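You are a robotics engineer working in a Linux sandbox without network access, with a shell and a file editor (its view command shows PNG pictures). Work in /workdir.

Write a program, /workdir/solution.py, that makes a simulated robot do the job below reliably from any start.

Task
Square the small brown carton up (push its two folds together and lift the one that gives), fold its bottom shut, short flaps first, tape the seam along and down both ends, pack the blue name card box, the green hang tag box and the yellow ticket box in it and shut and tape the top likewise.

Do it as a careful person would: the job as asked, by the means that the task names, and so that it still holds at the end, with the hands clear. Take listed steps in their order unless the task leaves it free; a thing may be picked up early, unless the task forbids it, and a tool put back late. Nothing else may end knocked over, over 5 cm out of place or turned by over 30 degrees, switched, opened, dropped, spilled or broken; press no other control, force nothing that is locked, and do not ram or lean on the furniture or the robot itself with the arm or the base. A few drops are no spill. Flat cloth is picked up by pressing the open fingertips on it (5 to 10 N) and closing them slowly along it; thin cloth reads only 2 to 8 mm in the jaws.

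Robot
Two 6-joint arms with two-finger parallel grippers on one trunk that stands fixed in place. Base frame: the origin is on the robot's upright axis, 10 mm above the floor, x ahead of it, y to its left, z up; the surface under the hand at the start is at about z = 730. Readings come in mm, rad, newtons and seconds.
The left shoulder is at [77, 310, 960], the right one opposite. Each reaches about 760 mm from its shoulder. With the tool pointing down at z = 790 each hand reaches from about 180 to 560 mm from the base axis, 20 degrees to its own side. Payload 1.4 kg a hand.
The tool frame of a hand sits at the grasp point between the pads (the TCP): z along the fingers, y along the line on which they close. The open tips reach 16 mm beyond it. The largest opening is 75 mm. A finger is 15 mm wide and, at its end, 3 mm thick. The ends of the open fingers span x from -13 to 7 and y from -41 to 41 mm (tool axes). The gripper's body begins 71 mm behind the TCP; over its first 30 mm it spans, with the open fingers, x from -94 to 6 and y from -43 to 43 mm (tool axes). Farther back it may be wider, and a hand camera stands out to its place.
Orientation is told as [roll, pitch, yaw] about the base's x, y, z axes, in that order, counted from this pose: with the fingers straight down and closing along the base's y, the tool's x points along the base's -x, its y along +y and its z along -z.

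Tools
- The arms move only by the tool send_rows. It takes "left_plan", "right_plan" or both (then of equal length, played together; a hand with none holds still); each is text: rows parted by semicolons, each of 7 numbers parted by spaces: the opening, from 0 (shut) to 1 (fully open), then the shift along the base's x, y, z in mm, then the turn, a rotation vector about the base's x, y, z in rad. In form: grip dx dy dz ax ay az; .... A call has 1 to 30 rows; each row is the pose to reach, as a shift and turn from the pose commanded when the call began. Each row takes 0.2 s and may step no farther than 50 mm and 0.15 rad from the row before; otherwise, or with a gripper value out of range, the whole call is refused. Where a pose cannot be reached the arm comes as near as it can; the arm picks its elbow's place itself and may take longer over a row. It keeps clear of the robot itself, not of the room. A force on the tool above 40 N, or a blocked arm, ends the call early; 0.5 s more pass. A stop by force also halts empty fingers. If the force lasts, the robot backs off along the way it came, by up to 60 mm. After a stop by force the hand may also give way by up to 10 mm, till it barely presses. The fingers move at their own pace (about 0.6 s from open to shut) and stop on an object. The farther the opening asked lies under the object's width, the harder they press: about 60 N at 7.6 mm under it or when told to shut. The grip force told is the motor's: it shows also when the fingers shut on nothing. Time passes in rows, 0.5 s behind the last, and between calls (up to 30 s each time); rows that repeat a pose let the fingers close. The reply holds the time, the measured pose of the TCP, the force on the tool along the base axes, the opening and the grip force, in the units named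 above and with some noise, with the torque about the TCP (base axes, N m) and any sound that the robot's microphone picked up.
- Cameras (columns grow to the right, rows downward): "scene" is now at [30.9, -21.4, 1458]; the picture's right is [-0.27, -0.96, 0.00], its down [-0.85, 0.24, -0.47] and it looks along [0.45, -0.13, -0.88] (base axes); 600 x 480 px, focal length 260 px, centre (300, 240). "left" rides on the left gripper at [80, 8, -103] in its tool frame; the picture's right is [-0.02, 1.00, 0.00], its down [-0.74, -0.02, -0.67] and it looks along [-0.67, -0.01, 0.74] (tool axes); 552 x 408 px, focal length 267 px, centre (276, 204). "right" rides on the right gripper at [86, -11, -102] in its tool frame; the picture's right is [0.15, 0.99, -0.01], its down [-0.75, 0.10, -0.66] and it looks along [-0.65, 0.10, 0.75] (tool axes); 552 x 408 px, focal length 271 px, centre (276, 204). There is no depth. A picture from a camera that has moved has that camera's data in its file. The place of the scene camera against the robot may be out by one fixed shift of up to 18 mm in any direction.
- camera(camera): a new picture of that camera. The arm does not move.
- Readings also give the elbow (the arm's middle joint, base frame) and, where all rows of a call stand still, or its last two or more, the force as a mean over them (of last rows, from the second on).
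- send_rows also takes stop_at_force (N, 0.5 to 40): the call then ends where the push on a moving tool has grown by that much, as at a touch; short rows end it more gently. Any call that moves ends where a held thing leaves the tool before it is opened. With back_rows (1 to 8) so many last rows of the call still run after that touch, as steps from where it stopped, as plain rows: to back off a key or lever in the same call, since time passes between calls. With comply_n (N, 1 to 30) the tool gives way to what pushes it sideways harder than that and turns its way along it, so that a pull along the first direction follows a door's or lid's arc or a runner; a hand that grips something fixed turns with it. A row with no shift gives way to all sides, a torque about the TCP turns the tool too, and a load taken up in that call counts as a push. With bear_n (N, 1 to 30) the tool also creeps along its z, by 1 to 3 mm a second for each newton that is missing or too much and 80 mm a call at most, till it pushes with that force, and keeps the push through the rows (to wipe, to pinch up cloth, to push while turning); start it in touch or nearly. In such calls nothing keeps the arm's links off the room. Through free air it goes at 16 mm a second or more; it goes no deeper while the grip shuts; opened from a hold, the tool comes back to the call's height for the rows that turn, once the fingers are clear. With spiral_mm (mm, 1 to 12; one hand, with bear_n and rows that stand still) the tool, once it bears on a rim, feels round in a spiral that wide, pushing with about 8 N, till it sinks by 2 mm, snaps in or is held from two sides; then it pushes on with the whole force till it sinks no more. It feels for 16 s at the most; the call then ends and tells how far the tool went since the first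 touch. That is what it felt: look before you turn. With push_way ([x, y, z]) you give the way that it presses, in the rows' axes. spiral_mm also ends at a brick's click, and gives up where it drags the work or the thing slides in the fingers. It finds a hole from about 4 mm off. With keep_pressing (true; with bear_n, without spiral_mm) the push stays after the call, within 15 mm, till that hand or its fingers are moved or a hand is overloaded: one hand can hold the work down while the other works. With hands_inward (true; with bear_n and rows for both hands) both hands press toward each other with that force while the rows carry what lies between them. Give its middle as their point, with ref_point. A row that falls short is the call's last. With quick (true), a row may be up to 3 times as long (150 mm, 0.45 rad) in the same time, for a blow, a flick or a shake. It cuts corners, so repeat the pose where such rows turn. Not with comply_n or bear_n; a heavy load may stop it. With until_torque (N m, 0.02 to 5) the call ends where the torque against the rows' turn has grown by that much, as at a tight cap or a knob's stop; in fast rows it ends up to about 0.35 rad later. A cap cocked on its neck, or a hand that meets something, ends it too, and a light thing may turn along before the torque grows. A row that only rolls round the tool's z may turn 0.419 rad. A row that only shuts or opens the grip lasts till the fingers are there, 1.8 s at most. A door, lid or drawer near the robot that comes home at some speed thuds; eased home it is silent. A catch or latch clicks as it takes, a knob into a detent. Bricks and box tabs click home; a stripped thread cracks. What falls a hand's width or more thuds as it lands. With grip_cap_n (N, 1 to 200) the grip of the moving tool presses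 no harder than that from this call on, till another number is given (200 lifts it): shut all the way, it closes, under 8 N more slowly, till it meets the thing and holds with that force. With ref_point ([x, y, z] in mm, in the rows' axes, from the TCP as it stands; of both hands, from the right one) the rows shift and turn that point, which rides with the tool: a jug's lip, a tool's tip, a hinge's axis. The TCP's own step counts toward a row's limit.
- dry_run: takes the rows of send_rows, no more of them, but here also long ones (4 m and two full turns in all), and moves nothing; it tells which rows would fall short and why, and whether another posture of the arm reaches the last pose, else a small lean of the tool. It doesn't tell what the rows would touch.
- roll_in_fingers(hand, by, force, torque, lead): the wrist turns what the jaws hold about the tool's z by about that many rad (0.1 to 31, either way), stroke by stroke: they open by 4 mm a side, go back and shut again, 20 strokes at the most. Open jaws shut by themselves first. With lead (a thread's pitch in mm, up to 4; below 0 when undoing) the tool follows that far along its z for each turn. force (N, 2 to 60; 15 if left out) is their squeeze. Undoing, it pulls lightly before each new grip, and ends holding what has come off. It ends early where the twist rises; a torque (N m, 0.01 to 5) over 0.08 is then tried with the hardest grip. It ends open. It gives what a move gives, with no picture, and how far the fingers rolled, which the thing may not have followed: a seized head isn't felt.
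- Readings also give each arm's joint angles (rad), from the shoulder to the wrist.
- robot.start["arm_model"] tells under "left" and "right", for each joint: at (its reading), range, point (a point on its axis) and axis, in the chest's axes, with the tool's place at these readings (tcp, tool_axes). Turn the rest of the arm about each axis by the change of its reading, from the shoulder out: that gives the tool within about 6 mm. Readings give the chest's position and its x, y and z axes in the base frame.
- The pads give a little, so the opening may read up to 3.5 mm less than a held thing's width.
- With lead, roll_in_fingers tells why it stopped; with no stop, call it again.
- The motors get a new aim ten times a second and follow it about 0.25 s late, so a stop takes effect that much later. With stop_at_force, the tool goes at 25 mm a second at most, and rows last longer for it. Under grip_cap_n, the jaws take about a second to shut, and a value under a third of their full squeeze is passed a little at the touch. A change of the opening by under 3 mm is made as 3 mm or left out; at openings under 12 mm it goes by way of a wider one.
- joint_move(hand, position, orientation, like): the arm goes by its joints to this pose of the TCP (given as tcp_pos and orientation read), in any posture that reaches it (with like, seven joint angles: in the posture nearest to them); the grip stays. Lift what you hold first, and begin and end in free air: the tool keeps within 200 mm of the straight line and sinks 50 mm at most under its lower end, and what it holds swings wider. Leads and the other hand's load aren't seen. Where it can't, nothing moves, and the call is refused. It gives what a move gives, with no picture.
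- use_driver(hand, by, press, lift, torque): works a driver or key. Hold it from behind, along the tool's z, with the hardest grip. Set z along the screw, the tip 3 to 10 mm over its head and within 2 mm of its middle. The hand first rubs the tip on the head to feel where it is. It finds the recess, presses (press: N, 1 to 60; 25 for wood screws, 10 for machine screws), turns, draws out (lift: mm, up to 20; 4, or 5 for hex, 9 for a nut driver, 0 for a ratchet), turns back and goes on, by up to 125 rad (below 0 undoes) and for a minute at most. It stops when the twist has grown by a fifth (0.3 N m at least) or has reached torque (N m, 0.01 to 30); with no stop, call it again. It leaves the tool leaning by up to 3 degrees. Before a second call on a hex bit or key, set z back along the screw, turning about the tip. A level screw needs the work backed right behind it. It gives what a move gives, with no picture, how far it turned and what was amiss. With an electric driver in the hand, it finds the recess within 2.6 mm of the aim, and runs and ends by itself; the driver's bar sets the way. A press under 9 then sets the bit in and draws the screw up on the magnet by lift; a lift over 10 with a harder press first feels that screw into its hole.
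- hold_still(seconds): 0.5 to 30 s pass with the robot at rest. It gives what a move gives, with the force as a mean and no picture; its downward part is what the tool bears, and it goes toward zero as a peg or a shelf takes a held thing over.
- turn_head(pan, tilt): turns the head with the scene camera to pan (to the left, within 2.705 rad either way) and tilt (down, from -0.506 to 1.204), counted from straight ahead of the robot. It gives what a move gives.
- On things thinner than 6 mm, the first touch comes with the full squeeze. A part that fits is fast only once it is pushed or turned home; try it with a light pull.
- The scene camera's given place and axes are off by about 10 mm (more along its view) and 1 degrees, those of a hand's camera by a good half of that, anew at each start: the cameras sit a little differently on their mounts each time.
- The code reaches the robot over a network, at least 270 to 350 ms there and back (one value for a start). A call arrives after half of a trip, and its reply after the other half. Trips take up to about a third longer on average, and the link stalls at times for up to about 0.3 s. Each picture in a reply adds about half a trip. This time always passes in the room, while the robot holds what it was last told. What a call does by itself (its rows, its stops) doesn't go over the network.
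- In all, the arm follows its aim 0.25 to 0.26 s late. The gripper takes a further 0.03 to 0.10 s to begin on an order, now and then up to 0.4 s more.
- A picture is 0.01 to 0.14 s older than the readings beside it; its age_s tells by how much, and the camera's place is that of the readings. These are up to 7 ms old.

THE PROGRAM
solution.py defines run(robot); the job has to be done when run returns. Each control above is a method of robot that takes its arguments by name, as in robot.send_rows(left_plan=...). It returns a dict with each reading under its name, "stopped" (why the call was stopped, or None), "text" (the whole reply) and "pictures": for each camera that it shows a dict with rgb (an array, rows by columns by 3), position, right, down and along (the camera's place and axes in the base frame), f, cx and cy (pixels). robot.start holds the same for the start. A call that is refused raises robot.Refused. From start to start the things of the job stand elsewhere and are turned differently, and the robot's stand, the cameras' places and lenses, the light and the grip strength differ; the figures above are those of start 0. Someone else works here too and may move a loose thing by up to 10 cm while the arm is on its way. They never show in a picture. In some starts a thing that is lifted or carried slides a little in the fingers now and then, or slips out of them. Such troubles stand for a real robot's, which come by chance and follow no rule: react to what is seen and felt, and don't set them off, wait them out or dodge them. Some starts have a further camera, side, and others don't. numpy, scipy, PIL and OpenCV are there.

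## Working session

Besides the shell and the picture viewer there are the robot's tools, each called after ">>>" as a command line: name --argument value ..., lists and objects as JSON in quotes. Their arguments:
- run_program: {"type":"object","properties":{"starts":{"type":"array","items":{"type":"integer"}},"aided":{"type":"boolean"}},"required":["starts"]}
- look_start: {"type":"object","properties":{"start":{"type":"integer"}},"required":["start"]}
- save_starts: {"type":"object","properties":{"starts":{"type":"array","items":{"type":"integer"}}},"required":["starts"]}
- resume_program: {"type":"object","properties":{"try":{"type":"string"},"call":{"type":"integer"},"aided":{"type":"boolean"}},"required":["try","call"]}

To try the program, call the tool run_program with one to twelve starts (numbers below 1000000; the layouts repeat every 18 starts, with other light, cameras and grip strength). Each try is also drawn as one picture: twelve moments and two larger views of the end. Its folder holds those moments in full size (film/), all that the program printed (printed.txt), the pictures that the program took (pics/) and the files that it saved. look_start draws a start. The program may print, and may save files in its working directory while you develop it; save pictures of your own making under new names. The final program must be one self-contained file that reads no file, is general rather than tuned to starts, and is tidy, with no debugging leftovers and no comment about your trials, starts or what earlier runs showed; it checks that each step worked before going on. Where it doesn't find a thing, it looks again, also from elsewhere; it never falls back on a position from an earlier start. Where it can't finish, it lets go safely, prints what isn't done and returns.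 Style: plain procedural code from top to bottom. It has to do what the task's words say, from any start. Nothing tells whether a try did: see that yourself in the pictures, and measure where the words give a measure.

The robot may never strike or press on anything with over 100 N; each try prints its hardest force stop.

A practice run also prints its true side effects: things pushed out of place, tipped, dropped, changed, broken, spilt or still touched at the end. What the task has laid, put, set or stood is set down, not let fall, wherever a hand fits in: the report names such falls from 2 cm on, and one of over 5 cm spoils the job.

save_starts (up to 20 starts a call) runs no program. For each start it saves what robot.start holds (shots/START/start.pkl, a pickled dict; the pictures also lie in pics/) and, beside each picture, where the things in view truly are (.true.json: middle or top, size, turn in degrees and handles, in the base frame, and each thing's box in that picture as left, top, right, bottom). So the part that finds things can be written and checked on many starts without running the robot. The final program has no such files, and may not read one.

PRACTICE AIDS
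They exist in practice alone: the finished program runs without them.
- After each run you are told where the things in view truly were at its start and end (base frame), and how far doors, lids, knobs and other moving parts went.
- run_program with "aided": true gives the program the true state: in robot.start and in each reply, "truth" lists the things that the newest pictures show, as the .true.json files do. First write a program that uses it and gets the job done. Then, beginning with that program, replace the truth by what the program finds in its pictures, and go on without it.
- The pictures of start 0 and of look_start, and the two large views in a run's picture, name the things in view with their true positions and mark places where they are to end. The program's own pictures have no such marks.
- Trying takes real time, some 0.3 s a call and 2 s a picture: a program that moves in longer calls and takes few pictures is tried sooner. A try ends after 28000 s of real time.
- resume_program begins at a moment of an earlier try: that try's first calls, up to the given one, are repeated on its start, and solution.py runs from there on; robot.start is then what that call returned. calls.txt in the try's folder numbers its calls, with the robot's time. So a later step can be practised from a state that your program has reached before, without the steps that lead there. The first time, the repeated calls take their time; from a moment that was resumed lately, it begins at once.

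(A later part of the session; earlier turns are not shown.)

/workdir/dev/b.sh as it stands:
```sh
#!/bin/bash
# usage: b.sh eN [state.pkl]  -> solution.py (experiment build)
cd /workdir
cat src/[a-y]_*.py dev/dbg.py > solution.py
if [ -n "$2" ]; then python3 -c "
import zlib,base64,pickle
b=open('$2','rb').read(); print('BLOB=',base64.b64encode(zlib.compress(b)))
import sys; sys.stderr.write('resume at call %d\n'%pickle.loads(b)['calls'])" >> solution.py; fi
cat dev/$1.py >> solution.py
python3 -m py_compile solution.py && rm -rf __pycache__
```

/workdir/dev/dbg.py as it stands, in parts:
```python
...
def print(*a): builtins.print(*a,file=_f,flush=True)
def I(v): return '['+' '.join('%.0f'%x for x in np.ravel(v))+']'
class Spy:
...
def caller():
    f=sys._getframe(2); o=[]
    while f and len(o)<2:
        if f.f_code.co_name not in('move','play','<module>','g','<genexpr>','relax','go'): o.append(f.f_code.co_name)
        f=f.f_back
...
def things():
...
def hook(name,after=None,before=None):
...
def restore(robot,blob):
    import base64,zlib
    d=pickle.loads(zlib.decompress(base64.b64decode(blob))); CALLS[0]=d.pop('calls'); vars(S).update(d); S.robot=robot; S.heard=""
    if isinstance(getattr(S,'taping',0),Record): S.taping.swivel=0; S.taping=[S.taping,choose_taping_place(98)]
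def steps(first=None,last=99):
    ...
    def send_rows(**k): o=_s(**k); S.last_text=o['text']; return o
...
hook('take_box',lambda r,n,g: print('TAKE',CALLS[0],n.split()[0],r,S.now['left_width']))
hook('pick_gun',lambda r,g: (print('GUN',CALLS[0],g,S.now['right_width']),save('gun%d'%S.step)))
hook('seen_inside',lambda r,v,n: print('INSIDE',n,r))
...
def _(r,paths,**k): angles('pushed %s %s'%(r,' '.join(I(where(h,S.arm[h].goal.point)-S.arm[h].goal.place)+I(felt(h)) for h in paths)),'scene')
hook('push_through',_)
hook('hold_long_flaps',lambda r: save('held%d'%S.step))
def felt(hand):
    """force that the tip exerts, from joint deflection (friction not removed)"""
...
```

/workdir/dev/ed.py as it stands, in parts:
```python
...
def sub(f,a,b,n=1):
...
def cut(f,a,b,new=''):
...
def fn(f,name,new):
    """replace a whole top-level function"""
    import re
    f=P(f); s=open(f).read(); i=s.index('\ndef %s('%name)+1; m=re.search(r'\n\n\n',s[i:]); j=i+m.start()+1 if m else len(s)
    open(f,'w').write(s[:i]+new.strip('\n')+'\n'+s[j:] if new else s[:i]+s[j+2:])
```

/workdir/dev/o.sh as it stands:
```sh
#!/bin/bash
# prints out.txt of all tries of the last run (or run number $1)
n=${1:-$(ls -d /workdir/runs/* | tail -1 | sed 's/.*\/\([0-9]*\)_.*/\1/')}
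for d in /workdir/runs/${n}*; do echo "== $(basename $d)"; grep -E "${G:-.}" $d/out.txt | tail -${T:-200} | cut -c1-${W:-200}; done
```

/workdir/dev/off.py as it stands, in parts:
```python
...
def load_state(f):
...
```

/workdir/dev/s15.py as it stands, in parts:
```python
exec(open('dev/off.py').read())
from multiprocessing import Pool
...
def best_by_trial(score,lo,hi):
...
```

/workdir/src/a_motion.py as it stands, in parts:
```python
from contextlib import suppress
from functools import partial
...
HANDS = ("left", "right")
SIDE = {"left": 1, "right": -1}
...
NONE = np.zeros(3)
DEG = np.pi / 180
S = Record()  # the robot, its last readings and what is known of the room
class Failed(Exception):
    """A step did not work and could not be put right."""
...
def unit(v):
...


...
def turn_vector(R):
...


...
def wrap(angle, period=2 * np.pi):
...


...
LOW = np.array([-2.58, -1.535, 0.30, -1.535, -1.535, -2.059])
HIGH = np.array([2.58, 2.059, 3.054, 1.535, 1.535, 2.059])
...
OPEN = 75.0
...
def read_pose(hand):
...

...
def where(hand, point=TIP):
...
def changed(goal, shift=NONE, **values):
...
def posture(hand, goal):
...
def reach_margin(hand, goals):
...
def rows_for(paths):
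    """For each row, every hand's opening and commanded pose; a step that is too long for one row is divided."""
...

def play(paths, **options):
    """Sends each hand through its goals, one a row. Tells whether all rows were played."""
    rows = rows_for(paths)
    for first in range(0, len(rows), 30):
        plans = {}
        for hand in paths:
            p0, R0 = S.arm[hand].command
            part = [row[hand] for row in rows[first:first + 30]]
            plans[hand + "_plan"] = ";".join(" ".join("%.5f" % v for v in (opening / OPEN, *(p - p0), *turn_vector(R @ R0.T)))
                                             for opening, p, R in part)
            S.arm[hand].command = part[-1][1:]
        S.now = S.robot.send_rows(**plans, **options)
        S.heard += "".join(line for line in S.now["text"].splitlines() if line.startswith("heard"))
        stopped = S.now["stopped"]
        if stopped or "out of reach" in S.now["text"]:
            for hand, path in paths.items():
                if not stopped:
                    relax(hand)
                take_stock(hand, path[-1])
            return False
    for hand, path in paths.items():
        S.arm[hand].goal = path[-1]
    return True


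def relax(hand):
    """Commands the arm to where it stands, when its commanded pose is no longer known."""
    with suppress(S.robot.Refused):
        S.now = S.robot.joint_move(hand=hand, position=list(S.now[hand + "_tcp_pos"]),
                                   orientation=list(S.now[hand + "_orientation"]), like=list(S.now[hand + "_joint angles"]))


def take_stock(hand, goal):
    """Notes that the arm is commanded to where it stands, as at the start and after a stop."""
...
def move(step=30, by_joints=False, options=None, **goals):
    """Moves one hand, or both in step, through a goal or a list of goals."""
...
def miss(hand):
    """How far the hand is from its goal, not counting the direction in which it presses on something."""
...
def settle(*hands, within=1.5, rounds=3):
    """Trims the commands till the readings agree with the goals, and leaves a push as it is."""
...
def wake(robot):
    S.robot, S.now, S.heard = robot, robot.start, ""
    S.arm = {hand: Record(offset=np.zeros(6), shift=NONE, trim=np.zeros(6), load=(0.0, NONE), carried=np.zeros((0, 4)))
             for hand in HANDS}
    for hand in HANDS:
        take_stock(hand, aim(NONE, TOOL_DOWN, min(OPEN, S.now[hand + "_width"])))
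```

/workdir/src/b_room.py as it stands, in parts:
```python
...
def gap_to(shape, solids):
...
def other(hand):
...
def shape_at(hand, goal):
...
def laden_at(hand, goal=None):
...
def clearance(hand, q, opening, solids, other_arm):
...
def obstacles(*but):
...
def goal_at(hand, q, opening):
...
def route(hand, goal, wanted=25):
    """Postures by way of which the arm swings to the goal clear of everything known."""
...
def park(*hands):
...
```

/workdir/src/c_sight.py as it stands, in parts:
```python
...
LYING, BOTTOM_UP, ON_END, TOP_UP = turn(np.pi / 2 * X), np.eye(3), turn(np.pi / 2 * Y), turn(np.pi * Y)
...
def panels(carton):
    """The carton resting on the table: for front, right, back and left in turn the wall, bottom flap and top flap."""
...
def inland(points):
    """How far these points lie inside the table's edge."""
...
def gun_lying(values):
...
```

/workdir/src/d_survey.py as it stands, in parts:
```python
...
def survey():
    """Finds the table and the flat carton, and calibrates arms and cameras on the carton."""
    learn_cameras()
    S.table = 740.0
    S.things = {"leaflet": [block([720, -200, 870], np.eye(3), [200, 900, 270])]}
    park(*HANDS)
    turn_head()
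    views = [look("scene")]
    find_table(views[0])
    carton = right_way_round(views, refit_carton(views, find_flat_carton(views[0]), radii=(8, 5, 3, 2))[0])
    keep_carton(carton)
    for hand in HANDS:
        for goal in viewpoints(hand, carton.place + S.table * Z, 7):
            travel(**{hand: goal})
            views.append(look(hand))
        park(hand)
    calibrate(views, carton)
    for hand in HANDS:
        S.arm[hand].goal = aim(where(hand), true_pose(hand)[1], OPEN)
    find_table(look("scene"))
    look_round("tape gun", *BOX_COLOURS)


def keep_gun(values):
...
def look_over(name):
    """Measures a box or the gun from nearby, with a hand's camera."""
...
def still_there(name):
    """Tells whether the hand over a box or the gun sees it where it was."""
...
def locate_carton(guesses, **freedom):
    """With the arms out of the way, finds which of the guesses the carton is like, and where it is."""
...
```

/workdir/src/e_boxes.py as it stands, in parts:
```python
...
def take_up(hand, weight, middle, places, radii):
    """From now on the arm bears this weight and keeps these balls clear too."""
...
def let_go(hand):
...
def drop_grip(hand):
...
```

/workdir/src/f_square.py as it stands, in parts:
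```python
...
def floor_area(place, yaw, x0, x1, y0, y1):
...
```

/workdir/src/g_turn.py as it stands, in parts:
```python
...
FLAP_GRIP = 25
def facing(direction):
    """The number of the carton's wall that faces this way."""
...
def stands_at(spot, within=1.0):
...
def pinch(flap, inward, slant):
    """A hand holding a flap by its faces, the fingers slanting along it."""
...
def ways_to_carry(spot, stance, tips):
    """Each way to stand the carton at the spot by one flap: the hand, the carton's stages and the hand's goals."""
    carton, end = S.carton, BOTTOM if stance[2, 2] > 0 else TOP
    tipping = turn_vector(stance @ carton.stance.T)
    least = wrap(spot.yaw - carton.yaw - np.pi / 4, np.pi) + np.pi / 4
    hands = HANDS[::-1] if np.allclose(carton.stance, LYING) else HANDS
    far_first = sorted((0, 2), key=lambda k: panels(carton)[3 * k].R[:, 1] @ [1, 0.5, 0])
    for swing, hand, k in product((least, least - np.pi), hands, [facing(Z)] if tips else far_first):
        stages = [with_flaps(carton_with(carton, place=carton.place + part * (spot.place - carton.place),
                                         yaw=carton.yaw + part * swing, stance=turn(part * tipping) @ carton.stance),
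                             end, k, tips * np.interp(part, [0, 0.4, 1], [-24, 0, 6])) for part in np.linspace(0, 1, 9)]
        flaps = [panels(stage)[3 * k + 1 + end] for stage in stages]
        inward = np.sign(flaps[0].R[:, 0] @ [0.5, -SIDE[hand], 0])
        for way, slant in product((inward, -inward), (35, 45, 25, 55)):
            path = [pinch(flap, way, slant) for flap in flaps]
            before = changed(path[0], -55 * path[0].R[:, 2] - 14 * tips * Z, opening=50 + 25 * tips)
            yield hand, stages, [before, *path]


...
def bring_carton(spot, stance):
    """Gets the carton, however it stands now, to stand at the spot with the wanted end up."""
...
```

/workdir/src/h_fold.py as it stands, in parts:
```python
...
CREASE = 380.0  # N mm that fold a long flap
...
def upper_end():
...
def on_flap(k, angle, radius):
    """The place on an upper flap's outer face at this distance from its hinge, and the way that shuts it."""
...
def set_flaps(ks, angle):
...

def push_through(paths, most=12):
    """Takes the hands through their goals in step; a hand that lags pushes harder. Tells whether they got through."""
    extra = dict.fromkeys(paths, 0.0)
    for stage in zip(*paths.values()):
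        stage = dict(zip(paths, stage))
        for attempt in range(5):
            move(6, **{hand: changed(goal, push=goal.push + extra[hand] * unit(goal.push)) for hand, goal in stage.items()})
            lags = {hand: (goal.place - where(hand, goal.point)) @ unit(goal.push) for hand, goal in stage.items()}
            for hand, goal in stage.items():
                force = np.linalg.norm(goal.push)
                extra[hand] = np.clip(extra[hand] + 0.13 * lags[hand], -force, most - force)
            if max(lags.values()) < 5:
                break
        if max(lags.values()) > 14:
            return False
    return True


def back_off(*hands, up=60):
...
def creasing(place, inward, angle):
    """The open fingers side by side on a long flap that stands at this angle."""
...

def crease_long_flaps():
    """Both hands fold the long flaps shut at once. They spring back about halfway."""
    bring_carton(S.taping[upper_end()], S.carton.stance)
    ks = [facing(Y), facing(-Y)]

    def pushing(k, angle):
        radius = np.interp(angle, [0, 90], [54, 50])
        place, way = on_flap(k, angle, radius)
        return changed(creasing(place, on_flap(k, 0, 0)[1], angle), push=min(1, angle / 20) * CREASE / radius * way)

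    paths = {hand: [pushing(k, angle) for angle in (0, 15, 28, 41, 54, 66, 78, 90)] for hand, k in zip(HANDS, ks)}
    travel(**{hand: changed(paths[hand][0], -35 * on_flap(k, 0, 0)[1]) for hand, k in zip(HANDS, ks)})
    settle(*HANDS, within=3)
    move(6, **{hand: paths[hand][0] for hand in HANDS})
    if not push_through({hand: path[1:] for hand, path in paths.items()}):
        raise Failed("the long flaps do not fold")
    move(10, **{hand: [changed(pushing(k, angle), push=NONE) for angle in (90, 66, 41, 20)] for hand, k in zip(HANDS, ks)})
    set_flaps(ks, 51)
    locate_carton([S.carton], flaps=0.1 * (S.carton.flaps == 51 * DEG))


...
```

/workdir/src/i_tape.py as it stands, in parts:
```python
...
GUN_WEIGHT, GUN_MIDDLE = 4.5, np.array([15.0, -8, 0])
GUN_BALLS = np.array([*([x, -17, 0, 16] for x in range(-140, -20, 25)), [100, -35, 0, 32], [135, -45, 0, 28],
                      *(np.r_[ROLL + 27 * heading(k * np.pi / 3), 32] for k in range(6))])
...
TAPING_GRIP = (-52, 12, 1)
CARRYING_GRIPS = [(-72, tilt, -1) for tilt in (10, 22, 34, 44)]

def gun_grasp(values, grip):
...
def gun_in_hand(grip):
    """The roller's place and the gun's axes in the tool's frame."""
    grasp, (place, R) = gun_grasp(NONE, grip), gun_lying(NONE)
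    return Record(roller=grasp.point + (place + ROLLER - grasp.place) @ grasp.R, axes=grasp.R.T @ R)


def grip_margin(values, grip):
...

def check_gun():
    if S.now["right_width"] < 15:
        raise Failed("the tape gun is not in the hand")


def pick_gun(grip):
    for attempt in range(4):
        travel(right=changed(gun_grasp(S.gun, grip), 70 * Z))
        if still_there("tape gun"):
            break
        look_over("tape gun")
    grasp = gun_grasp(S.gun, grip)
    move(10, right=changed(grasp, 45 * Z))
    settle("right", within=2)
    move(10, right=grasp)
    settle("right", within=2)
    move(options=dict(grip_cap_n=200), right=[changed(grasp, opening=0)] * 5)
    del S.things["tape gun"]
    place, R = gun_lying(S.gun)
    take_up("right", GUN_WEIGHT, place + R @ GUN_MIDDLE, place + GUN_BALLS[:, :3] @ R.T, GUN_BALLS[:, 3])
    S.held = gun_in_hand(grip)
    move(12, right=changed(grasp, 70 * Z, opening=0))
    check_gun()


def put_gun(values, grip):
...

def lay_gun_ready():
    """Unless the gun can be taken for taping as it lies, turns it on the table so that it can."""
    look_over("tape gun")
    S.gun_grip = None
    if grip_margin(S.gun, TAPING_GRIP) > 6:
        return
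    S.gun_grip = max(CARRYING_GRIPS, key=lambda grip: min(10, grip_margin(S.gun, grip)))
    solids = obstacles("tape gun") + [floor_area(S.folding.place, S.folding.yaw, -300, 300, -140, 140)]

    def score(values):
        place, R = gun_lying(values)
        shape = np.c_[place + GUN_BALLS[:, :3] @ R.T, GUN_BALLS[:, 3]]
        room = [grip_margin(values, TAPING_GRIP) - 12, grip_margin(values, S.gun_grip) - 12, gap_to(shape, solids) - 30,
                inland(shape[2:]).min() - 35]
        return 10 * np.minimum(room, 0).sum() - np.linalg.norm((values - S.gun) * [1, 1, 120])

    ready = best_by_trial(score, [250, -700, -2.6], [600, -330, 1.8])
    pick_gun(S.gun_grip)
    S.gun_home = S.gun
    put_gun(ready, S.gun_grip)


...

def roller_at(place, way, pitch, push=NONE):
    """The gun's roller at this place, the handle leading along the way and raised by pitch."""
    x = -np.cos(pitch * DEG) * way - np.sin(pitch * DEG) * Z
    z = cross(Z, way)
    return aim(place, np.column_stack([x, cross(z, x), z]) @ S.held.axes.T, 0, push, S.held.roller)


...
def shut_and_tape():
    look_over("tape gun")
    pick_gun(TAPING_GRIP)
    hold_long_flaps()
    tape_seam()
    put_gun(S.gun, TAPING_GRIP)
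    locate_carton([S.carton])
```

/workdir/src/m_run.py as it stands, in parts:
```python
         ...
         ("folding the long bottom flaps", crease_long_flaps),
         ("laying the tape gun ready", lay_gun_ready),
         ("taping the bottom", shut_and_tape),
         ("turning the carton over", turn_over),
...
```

View /workdir/dev/m1.png

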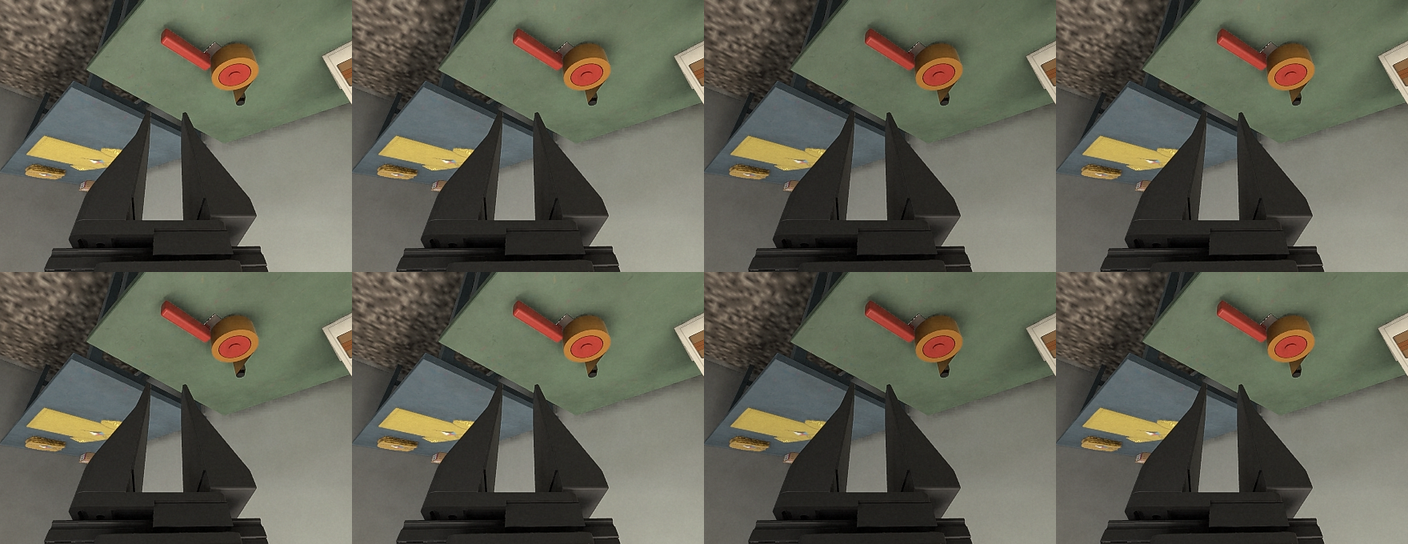

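```bash
cd /workdir && cat > dev/t14.py <<'E'
exec(open('dev/off.py').read())
for s in (44,38,36,37):
    load_state('runs/068_start%d/state_04.pkl'%s); print(s,S.carton.place,S.work.place)
    for i,(h,st,G) in enumerate(ways_to_carry(S.folding,BOTTOM_UP,True)):
        r=reach_margin(h,G)/DEG
        if r<-3: continue
        k=facing(Z); others=[p for j,p in enumerate(panels(S.carton)) if j!=3*k+1]
        print('  ',i,h,(35,45,25,55)[i%4],'reach',[round(reach_margin(h,[g])/DEG) for g in G[:3]],round(r),'trunk',[round(gap_to(shape_at(h,g)[:-8],obstacles('carton'))) for g in G[:4]],'carton',[round(gap_to(shape_at(h,changed(g,opening=75))[:-8],others)) for g in G[:2]])
E
python3 dev/t14.py
```

```text
44 [407.15 -91.33   0.  ] [400. -70.   0.]
   0 right 35 reach [0, 7, 15] 0 trunk [-7, 35, 76, 112] carton [65, 42]
   2 right 25 reach [11, 15, 22] 8 trunk [-6, 36, 76, 113] carton [75, 49]
   8 left 35 reach [21, 33, 37] 21 trunk [7, 36, 79, 117] carton [67, 37]
   9 left 45 reach [16, 28, 32] 16 trunk [13, 38, 81, 118] carton [56, 31]
   10 left 25 reach [29, 39, 43] 15 trunk [4, 35, 77, 115] carton [77, 49]
   11 left 55 reach [14, 21, 30] 14 trunk [14, 40, 82, 119] carton [43, 25]
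38 [403.64 -85.34   0.  ] [400. -60.   0.]
   0 right 35 reach [-1, 7, 14] -1 trunk [-13, 28, 69, 106] carton [65, 38]
   2 right 25 reach [10, 14, 22] 10 trunk [-13, 29, 70, 107] carton [75, 48]
   8 left 35 reach [19, 30, 34] 19 trunk [-1, 29, 72, 110] carton [67, 37]
   9 left 45 reach [14, 26, 30] 14 trunk [5, 30, 73, 111] carton [56, 31]
   10 left 25 reach [27, 36, 41] 16 trunk [-3, 27, 70, 108] carton [77, 48]
   11 left 55 reach [11, 19, 27] 11 trunk [7, 32, 75, 112] carton [43, 25]
36 [420.52 -90.84   0.  ] [420. -70.   0.]
   0 right 35 reach [-1, 7, 15] -1 trunk [0, 36, 77, 113] carton [65, 41]
   2 right 25 reach [9, 14, 21] 9 trunk [0, 39, 78, 114] carton [75, 49]
   8 left 35 reach [24, 35, 39] 24 trunk [10, 37, 78, 115] carton [67, 41]
   9 left 45 reach [19, 27, 35] 19 trunk [11, 39, 80, 117] carton [56, 35]
   10 left 25 reach [31, 41, 45] 14 trunk [9, 35, 77, 114] carton [77, 49]
   11 left 55 reach [14, 21, 32] 14 trunk [15, 43, 82, 118] carton [43, 28]
37 [438.92 -96.3    0.  ] [430. -70.   0.]
   0 right 35 reach [-1, 8, 16] -1 trunk [15, 49, 87, 123] carton [65, 40]
   2 right 25 reach [8, 14, 22] 8 trunk [17, 53, 90, 124] carton [75, 49]
   8 left 35 reach [26, 37, 42] 23 trunk [18, 50, 88, 123] carton [66, 41]
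   9 left 45 reach [22, 30, 37] 22 trunk [22, 52, 90, 125] carton [56, 35]
   10 left 25 reach [33, 44, 47] 12 trunk [16, 49, 87, 122] carton [77, 49]
   11 left 55 reach [18, 24, 35] 18 trunk [28, 52, 92, 126] carton [43, 27]
```

```bash
cd /workdir
python3 - <<'E'
exec(open('/workdir/dev/ed.py').read())
fn('a','play','''def play(paths, **options):
    """Sends each hand through its goals, one a row. Tells whether all rows were played."""
    rows = rows_for(paths)
    for first in range(0, len(rows), 30):
        plans, before = {}, {hand: (0, *S.arm[hand].command) for hand in paths}
        for hand, (_, p0, R0) in before.items():
            part = [row[hand] for row in rows[first:first + 30]]
            plans[hand + "_plan"] = ";".join(" ".join("%.5f" % v for v in (opening / OPEN, *(p - p0), *turn_vector(R @ R0.T)))
                                             for opening, p, R in part)
            S.arm[hand].command = part[-1][1:]
        S.now = S.robot.send_rows(**plans, **options)
        S.heard += "".join(line for line in S.now["text"].splitlines() if line.startswith("heard"))
        short = dict(re.findall(r"(left|right) hand out of reach.*?row (\\d+)", S.now["text"]))
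        if S.now["stopped"] or short:
            for hand, path in paths.items():
                take_stock(hand, path[-1])
                if not S.now["stopped"]:
                    reached = min(map(int, short.values())) - (hand in short)
                    S.arm[hand].command, S.arm[hand].unsure = [before, *rows[first:]][reached][hand][1:], True
            return False
    for hand, path in paths.items():
        S.arm[hand].goal = path[-1]
    return True
''')
fn('a','relax','''def relax(hand):
    """Commands the arm to where it stands. After a row that fell short, its commanded pose is only roughly known."""
    with suppress(S.robot.Refused):
        S.now = S.robot.joint_move(hand=hand, position=list(S.now[hand + "_tcp_pos"]),
                                   orientation=list(S.now[hand + "_orientation"]), like=list(S.now[hand + "_joint angles"]))
''')
sub('a','''    with suppress(S.robot.Refused):
        S.now = S.robot.joint_move(hand=hand, position=list(S.now[hand + "_tcp_pos"]),
                                   orientation=list(S.now[hand + "_orientation"]), like=list(S.now[hand + "_joint angles"]))
''','''    pose = read_pose(hand)
    with suppress(S.robot.Refused):
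        S.now = S.robot.joint_move(hand=hand, position=list(S.now[hand + "_tcp_pos"]),
                                   orientation=list(S.now[hand + "_orientation"]), like=list(S.now[hand + "_joint angles"]))
        S.arm[hand].command, S.arm[hand].unsure = pose, False
''')
sub('a','load=(0.0, NONE), carried=np.zeros((0, 4)))\n             for','load=(0.0, NONE), carried=np.zeros((0, 4)),\n                          unsure=False) for')
sub('a','from contextlib','import re\nfrom contextlib')
fn('b','travel','''def shy_away(hand):
    """Moves the arm a little, to where it has more room."""
    goal, solids, other_arm = S.arm[hand].goal, obstacles(), laden_at(other(hand))
    q = posture(hand, goal)
    freer = best_by_trial(lambda trial: clearance(hand, trial, goal.opening, solids, other_arm + [0, 0, 0, 25]),
                          np.maximum(q - 0.12, LOW + 0.05), np.minimum(q + 0.12, HIGH - 0.05), 40)
    move(15, by_joints=True, **{hand: goal_at(hand, freer, goal.opening)})


def travel(step=36, **goals):
    """Swings the hands to their goals, one after the other."""
    for hand, goal in goals.items():
        if reach_margin(hand, [goal]) < -4 * DEG:
            raise Failed(f"the {hand} arm does not reach where it has to")
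        for attempt in range(4):
            if not move(step, by_joints=True, **{hand: route(hand, goal, 25 + 8 * attempt)}):
                shy_away(hand)
            elif S.arm[hand].unsure and attempt < 3 or miss(hand) > 25:
                relax(hand)
            else:
                break
        else:
            raise Failed(f"the {hand} arm is held up on its way")
''')
sub('g','''(35, 45, 25, 55)):''','''(35, 25, 15, 45)):''')
sub('g','''            before = changed(path[0], -55 * path[0].R[:, 2] - 14 * tips * Z, opening=50 + 25 * tips)
''','''            before = changed(path[0], (48 if slant < 40 else 60) * flaps[0].R[:, 2] - 14 * tips * Z, opening=50 + 25 * tips)
''')
fn('h','push_through','''def push_through(paths, most=12):
    """Takes the hands through their goals in step; a hand that lags pushes harder. Tells whether they got through."""
    extra = dict.fromkeys(paths, 0.0)
    for stage in zip(*paths.values()):
        stage = dict(zip(paths, stage))
        for attempt in range(5):
            move(6, **{hand: changed(goal, push=goal.push + extra[hand] * unit(goal.push)) for hand, goal in stage.items()})
            lags = {hand: (goal.place - where(hand, goal.point)) @ unit(goal.push) for hand, goal in stage.items()
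                    if np.linalg.norm(goal.push) < most}
            for hand, lag in lags.items():
                force = np.linalg.norm(stage[hand].push)
                extra[hand] = np.clip(extra[hand] + 0.13 * lag, -force, most - force)
            if max(lags.values()) < 5:
                break
        if max(lags.values()) > 14:
            return False
    return True
''')
fn('h','crease_long_flaps','''def crease_long_flap(hand):
    """The hand folds the long flap on its side shut, while the other one presses the carton down and leans against it."""
    k, holder = facing(SIDE[hand] * Y), other(hand)
    inward, angles = on_flap(k, 0, 0)[1], (15, 28, 41, 54, 66, 78, 90)

    def pushing(angle):
        place, way = on_flap(k, angle, 52)
        return changed(creasing(place, inward, angle), push=min(1, angle / 20) * CREASE / 52 * way)

    def holding(against):
        return changed(S.arm[holder].goal, place=where(holder, S.arm[holder].goal.point), push=-15 * Z - against * inward)

    travel(**{hand: changed(pushing(0), -35 * inward)})
    settle(hand, within=3)
    move(6, **{hand: pushing(0), holder: holding(0)})
    if not push_through({hand: [pushing(angle) for angle in angles],
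                         holder: [holding(np.interp(angle, [15, 28, 78], [5.5, 6, 0])) for angle in angles]}):
        raise Failed("the long flaps do not fold")
    set_flaps([k], 90)
    return [changed(pushing(angle), push=NONE) for angle in (90, 66, 41, 20)]


def crease_long_flaps():
    """Folds the long flaps shut, one after the other. They spring back about halfway."""
    bring_carton(S.taping[upper_end()], S.carton.stance)
    flap = panels(S.carton)[3 * facing(Y) + 1 + upper_end()]
    grip = pinch(flap, np.sign(flap.R[0, 0]), 25)
    travel(left=changed(grip, 55 * Z, opening=40))
    settle("left", within=3)
    move(10, left=changed(grip, opening=40))
    move(options=dict(grip_cap_n=FLAP_GRIP), left=[grip] * 6)
    right_away = crease_long_flap("right")
    move(12, left=[grip] + [changed(grip, up * Z, opening=30) for up in (0, 0, 55)])
    move(10, left=crease_long_flap("left"), right=right_away)
    set_flaps([facing(Y), facing(-Y)], 49)
    locate_carton([S.carton], shear=0.03, flaps=0.05 * (S.carton.flaps == 49 * DEG))
    if not stands_at(S.taping[upper_end()], 2.2):
        raise Failed("the carton has slid away")
''')
fn('i','pick_gun','''def pick_gun(grip):
    """Lifts the gun and tells whether the hand has it."""
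    travel(right=changed(gun_grasp(S.gun, grip), 70 * Z))
    if not still_there("tape gun"):
        return False
    grasp = gun_grasp(S.gun, grip)
    move(10, right=changed(grasp, 45 * Z))
    settle("right", within=2)
    move(10, right=grasp)
    settle("right", within=2)
    move(options=dict(grip_cap_n=200), right=[changed(grasp, opening=0)] * 5)
    del S.things["tape gun"]
    place, R = gun_lying(S.gun)
    take_up("right", GUN_WEIGHT, place + R @ GUN_MIDDLE, place + GUN_BALLS[:, :3] @ R.T, GUN_BALLS[:, 3])
    S.held = gun_in_hand(grip)
    move(12, right=changed(grasp, 70 * Z, opening=0))
    if not holds_gun():
        drop_grip("right")
    return holds_gun()
''')
fn('i','check_gun','''def holds_gun():
    return 15 < S.now["right_width"] < 28 and len(S.arm["right"].carried) > 0
''')
sub('i','''    check_gun()
    return S.heard''','''    if not holds_gun():
        raise Failed("the tape gun has slipped out of the hand")
    return S.heard''')
sub('i','return Record(roller=grasp','return Record(grip=grip, roller=grasp')
fn('i','put_gun','''def put_gun(values):
    """Lays the gun down, and tells whether it stayed in the hand till then."""
    put = changed(gun_grasp(values, S.held.grip), opening=0)
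    travel(22, right=changed(put, 60 * Z))
    settle("right", within=3)
    held = holds_gun() and (move(8, right=put) or holds_gun())
    let_go("right")
    put = S.arm["right"].goal
    move(12, right=[put] + [changed(put, up * Z, opening=60) for up in (0, 0, 0, 70)])
    keep_gun(values)
    return held
''')
cut('i','def lay_gun_ready','def roller_at','''def ready_place():
    """A place and turn, near the gun's own, in which it can be taken for taping."""
    solids = obstacles("tape gun") + [floor_area(S.folding.place, S.folding.yaw, -300, 300, -140, 140)]
    grip = max(CARRYING_GRIPS, key=lambda grip: min(10, grip_margin(S.gun, grip)))

    def score(values):
        place, R = gun_lying(values)
        shape = np.c_[place + GUN_BALLS[:, :3] @ R.T, GUN_BALLS[:, 3]]
        room = [grip_margin(values, TAPING_GRIP) - 14, grip_margin(values, grip) - 12, gap_to(shape, solids) - 30,
                inland(shape[2:]).min() - 35]
        return 10 * np.minimum(room, 0).sum() - np.linalg.norm((values - S.gun) * [1, 1, 120])

    return best_by_trial(score, [250, -700, -2.6], [600, -330, 1.8])


def shift_gun(values):
    grip = max(CARRYING_GRIPS, key=lambda grip: min(10, grip_margin(S.gun, grip), grip_margin(values, grip)))
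    return pick_gun(grip) and put_gun(values)


def take_gun():
    """Takes the gun for taping; where it lies the wrong way for that, it is first turned on the table."""
    for attempt in range(7):
        look_over("tape gun")
        S.gun_home = S.gun_home if S.gun_moved else S.gun
        if grip_margin(S.gun, TAPING_GRIP) < 5:
            shift_gun(ready_place())
        elif pick_gun(TAPING_GRIP):
            return
    raise Failed("the tape gun cannot be picked up")


def put_gun_back():
    for attempt in range(5):
        look_over("tape gun")
        if np.linalg.norm((S.gun - S.gun_home)[:2]) < 18 and abs(wrap(S.gun[2] - S.gun_home[2])) < 9 * DEG:
            return park(*HANDS)
        shift_gun(S.gun_home)
    raise Failed("the tape gun is not back in its place")


''')
sub('i','CARRYING_GRIPS = [(-72, tilt, -1) for tilt in (10, 22, 34, 44)]','CARRYING_GRIPS = [(-72, tilt, -1) for tilt in (10, 22, 34, 44)] + [TAPING_GRIP]')
sub('i','    S.held = gun_in_hand(grip)\n    move','    S.held, S.gun_moved = gun_in_hand(grip), True\n    move')
sub('i','''    look_over("tape gun")
    pick_gun(TAPING_GRIP)
    hold''','''    take_gun()
    hold''')
sub('i','put_gun(S.gun, TAPING_GRIP)','put_gun(S.gun)')
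sub('d','    S.table = 740.0\n','    S.table, S.gun_moved = 740.0, False\n')
sub('m','''         ("laying the tape gun ready", lay_gun_ready),\n''','')
sub('dev/dbg.py',"    if isinstance(getattr(S,'taping'","    vars(S).setdefault('gun_moved',False); [vars(a).setdefault('unsure',False) for a in S.arm.values()]\n    if isinstance(getattr(S,'taping'")
E
cat > dev/e37.py <<'E'
def main(robot):
    def _(r,paths,**k):
        if 'push_through' in caller(): angles(' '.join(I(where(h,S.arm[h].goal.point)-S.arm[h].goal.place)+I(felt(h)) for h in paths),'scene')
    hook('play',_); steps(6,8)
E
dev/b.sh e37 runs/068_start39/state_06.pkl
```

```text
resume at call 148
```

>>> resume_program --try "068_start39" --call 148 --aided true

```text
start 39: the program ran to its end; ended at 503 s after 57 calls; force stops 0; side effects: none; picture: runs/070_start39/film.png
truly, at the start (base frame, mm): small brown carton middle [438.0, -60.0, 740.0], turned 18.0 degrees; blue name card box middle [524.0, 152.0, 756.0], turned 93.0 degrees; small brown carton inside top [450.0, -98.0, 812.0], turned 18.0 degrees; green hang tag box middle [353.0, 124.0, 756.0], turned 104.0 degrees; yellow ticket box middle [678.0, 163.0, 756.0], turned -123.0 degrees; small brown carton left top flap middle [376.0, 1.0, 747.0], turned to 0.0 degrees (shut 90.0, open 0.0); small brown carton front top flap middle [413.0, 17.0, 740.0], turned to 0.0 degrees (shut 90.0, open 0.0); small brown carton left wall middle [400.0, -73.0, 747.0], turned to 2.0 degrees (shut 90.0, open 0.0); small brown carton back top flap middle [546.0, 60.0, 749.0], turned to 0.0 degrees (shut 90.0, open 0.0); small brown carton left bottom flap middle [424.0, -146.0, 747.0], turned to 0.0 degrees (shut 90.0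, open 0.0); small brown carton front bottom flap middle [463.0, -138.0, 740.0], turned to 0.0 degrees (shut 90.0, open 0.0); small brown carton back wall middle [571.0, -17.0, 749.0], turned to 178.0 degrees (shut 90.0, open 0.0); small brown carton back bottom flap middle [596.0, -95.0, 749.0], turned to 0.0 degrees (shut 90.0, open 0.0)
truly, at the end (base frame, mm): small brown carton middle [446.0, 0.0, 855.0], turned -3.0 degrees; blue name card box middle [520.0, 265.0, 756.0], turned 177.0 degrees; small brown carton inside top [450.0, 72.0, 895.0], turned -3.0 degrees; green hang tag box middle [375.0, 276.0, 756.0], turned 177.0 degrees; yellow ticket box middle [678.0, 163.0, 756.0], turned -123.0 degrees; small brown carton back bottom flap middle [461.0, 143.0, 936.0], turned to -0.1 degrees (shut 90.0, open 0.0); small brown carton back wall middle [461.0, 143.0, 855.0], turned to 92.8 degrees (shut 90.0, open 0.0); small brown carton left bottom flap middle [377.0, 74.0, 897.0], turned to 89.0 degrees (shut 90.0, open 0.0); red tape gun middle [580.0, -467.0, 767.0], turned -24.0 degrees; small brown carton left wall middle [341.0, 78.0, 855.0], turned to 87.2 degrees (shut 90.0, open 0.0)
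truly, parts that move: small brown carton left top flap turns from 90 (shut) to 0 (open) degrees: 0 at the start, 0 to 0.4 on the way, 0.3 at the end; small brown carton front top flap turns from 90 (shut) to 0 (open) degrees: 0 at the start, -0.8 to 3 on the way, 1.6 at the end; small brown carton left wall turns from 90 (shut) to 0 (open) degrees: 2 at the start, 2 to 135 on the way, 87.2 at the end; small brown carton back top flap turns from 90 (shut) to 0 (open) degrees: 0 at the start, -0.5 to 16.6 on the way, 4.3 at the end; small brown carton left bottom flap turns from 90 (shut) to 0 (open) degrees: 0 at the start, 0 to 157.5 on the way, 89 at the end; small brown carton front bottom flap turns from 90 (shut) to 0 (open) degrees: 0 at the start, -4.3 to 10.3 on the way, 0.8 at the end; small brown carton back wall turns from 90 (shut) to 0 (open) degrees: 178 at the start, 45 to 178 on the way, 92.8 at the end; small brown carton back bottom flap turns from 90 (shut) to 0 (open) degrees: 0 at the start, -4.4 to 12 on the way, -0.1 at the end
```

```bash
cd /workdir && W=230 dev/o.sh
```

```text
== 070_start39
STEP 6 folding the long bottom flaps call 148 t 387.4 cpu 0
CARRY_CARTON 148
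SEE 159 BOTTOM_UP [438 11] yaw -6 sh 84 0.53 | C[433 -60 855] y-6 t90
## 167 [-2 -1 -2][1 6 -3] [-0 -2 0][1 -5 -15] C[435 -58 860] y-5 t92 bb=3 fb=10 lb=92 rb=92 sh=87
## 169 [-4 -5 -11][1 8 -4] [0 6 -0][0 -7 -16] C[435 -49 865] y-5 t94 bb=7 bt=4 fb=10 lb=92 rb=88 sh=87
## 171 [-7 -10 -21][1 7 -4] [1 16 -2][-0 -7 -16] C[436 -38 869] y-5 t96 bb=11 bt=8 fb=6 lb=92 rb=88 sh=87
## 173 [-10 -18 -29][1 7 -4] [2 21 -4][-1 -6 -15] C[437 -34 868] y-5 t97 bb=12 bt=11 fb=2 lb=92 rb=88 sh=87
## 175 [-8 -22 -24][1 7 -5] [2 24 -5][-1 -5 -14] C[437 -30 865] y-5 t96 bb=11 bt=17 fb=2 lb=92 rb=88 sh=87
## 177 [-5 -24 -12][2 8 -7] [2 26 -6][-1 -4 -14] C[437 -28 866] y-5 t97 bb=12 bt=16 fb=2 lb=89 rb=88 sh=87
## 179 [-4 -26 -2][3 10 -12] [2 26 -6][-1 -4 -14] C[438 -28 866] y-5 t97 bb=12 bt=16 fb=2 lb=89 rb=88 sh=88
## 180 pushed True [-4 -26 -2][3 10 -12] [2 26 -6][-1 -4 -14] C[438 -28 866] y-5 t97 bb=12 bt=16 fb=2 lb=89 rb=88 sh=88
## 185 [-9 -13 -1][0 -1 -0] [-36 -19 -48][0 -1 3] C[444 54 855] y-7 t90 bt=5 lb=89 rb=87 sh=87
## 187 [-10 -10 -7][0 -1 -1] [-35 -18 -47][-0 -1 2] C[443 44 855] y-7 t90 bt=5 lb=89 rb=87 sh=87
## 189 [-6 -4 -7][0 -1 -1] [-37 -21 -48][-0 -1 1] C[442 39 855] y-7 t90 bt=5 lb=89 rb=87 sh=87
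## 191 [-4 -0 -7][0 -1 -1] [-37 -25 -50][-0 -1 1] C[442 33 855] y-6 t90 bt=5 lb=89 rb=87 sh=87
## 193 [0 2 -5][0 -2 -2] [-39 -30 -51][0 -1 0] C[442 27 855] y-6 t90 bt=5 lb=89 rb=87 sh=87
## 195 [3 3 -1][0 -2 -3] [-40 -36 -55][-0 -2 1] C[441 22 855] y-7 t90 bb=2 bt=5 lb=89 rb=87 sh=87
## 197 [5 5 3][1 -3 -4] [-40 -36 -55][-0 -2 1] C[441 20 855] y-7 t90 bb=3 bt=4 lb=89 rb=87 sh=87
## 198 pushed True [5 5 3][1 -3 -4] [-40 -36 -55][-0 -2 1] C[441 20 855] y-7 t90 bb=3 bt=4 lb=89 rb=87 sh=87
SEE 202 BOTTOM_UP [447 71] yaw -5 sh 82 0.38 | C[446 0 855] y-3 t90 lb=89 sh=87
FAILED 202 Failed('the carton has slid away') crease_long_flaps:1679<steps:2171<main:2260<run:2181
## 205 crash  C[446 0 855] y-3 t90 lb=89 sh=87
```

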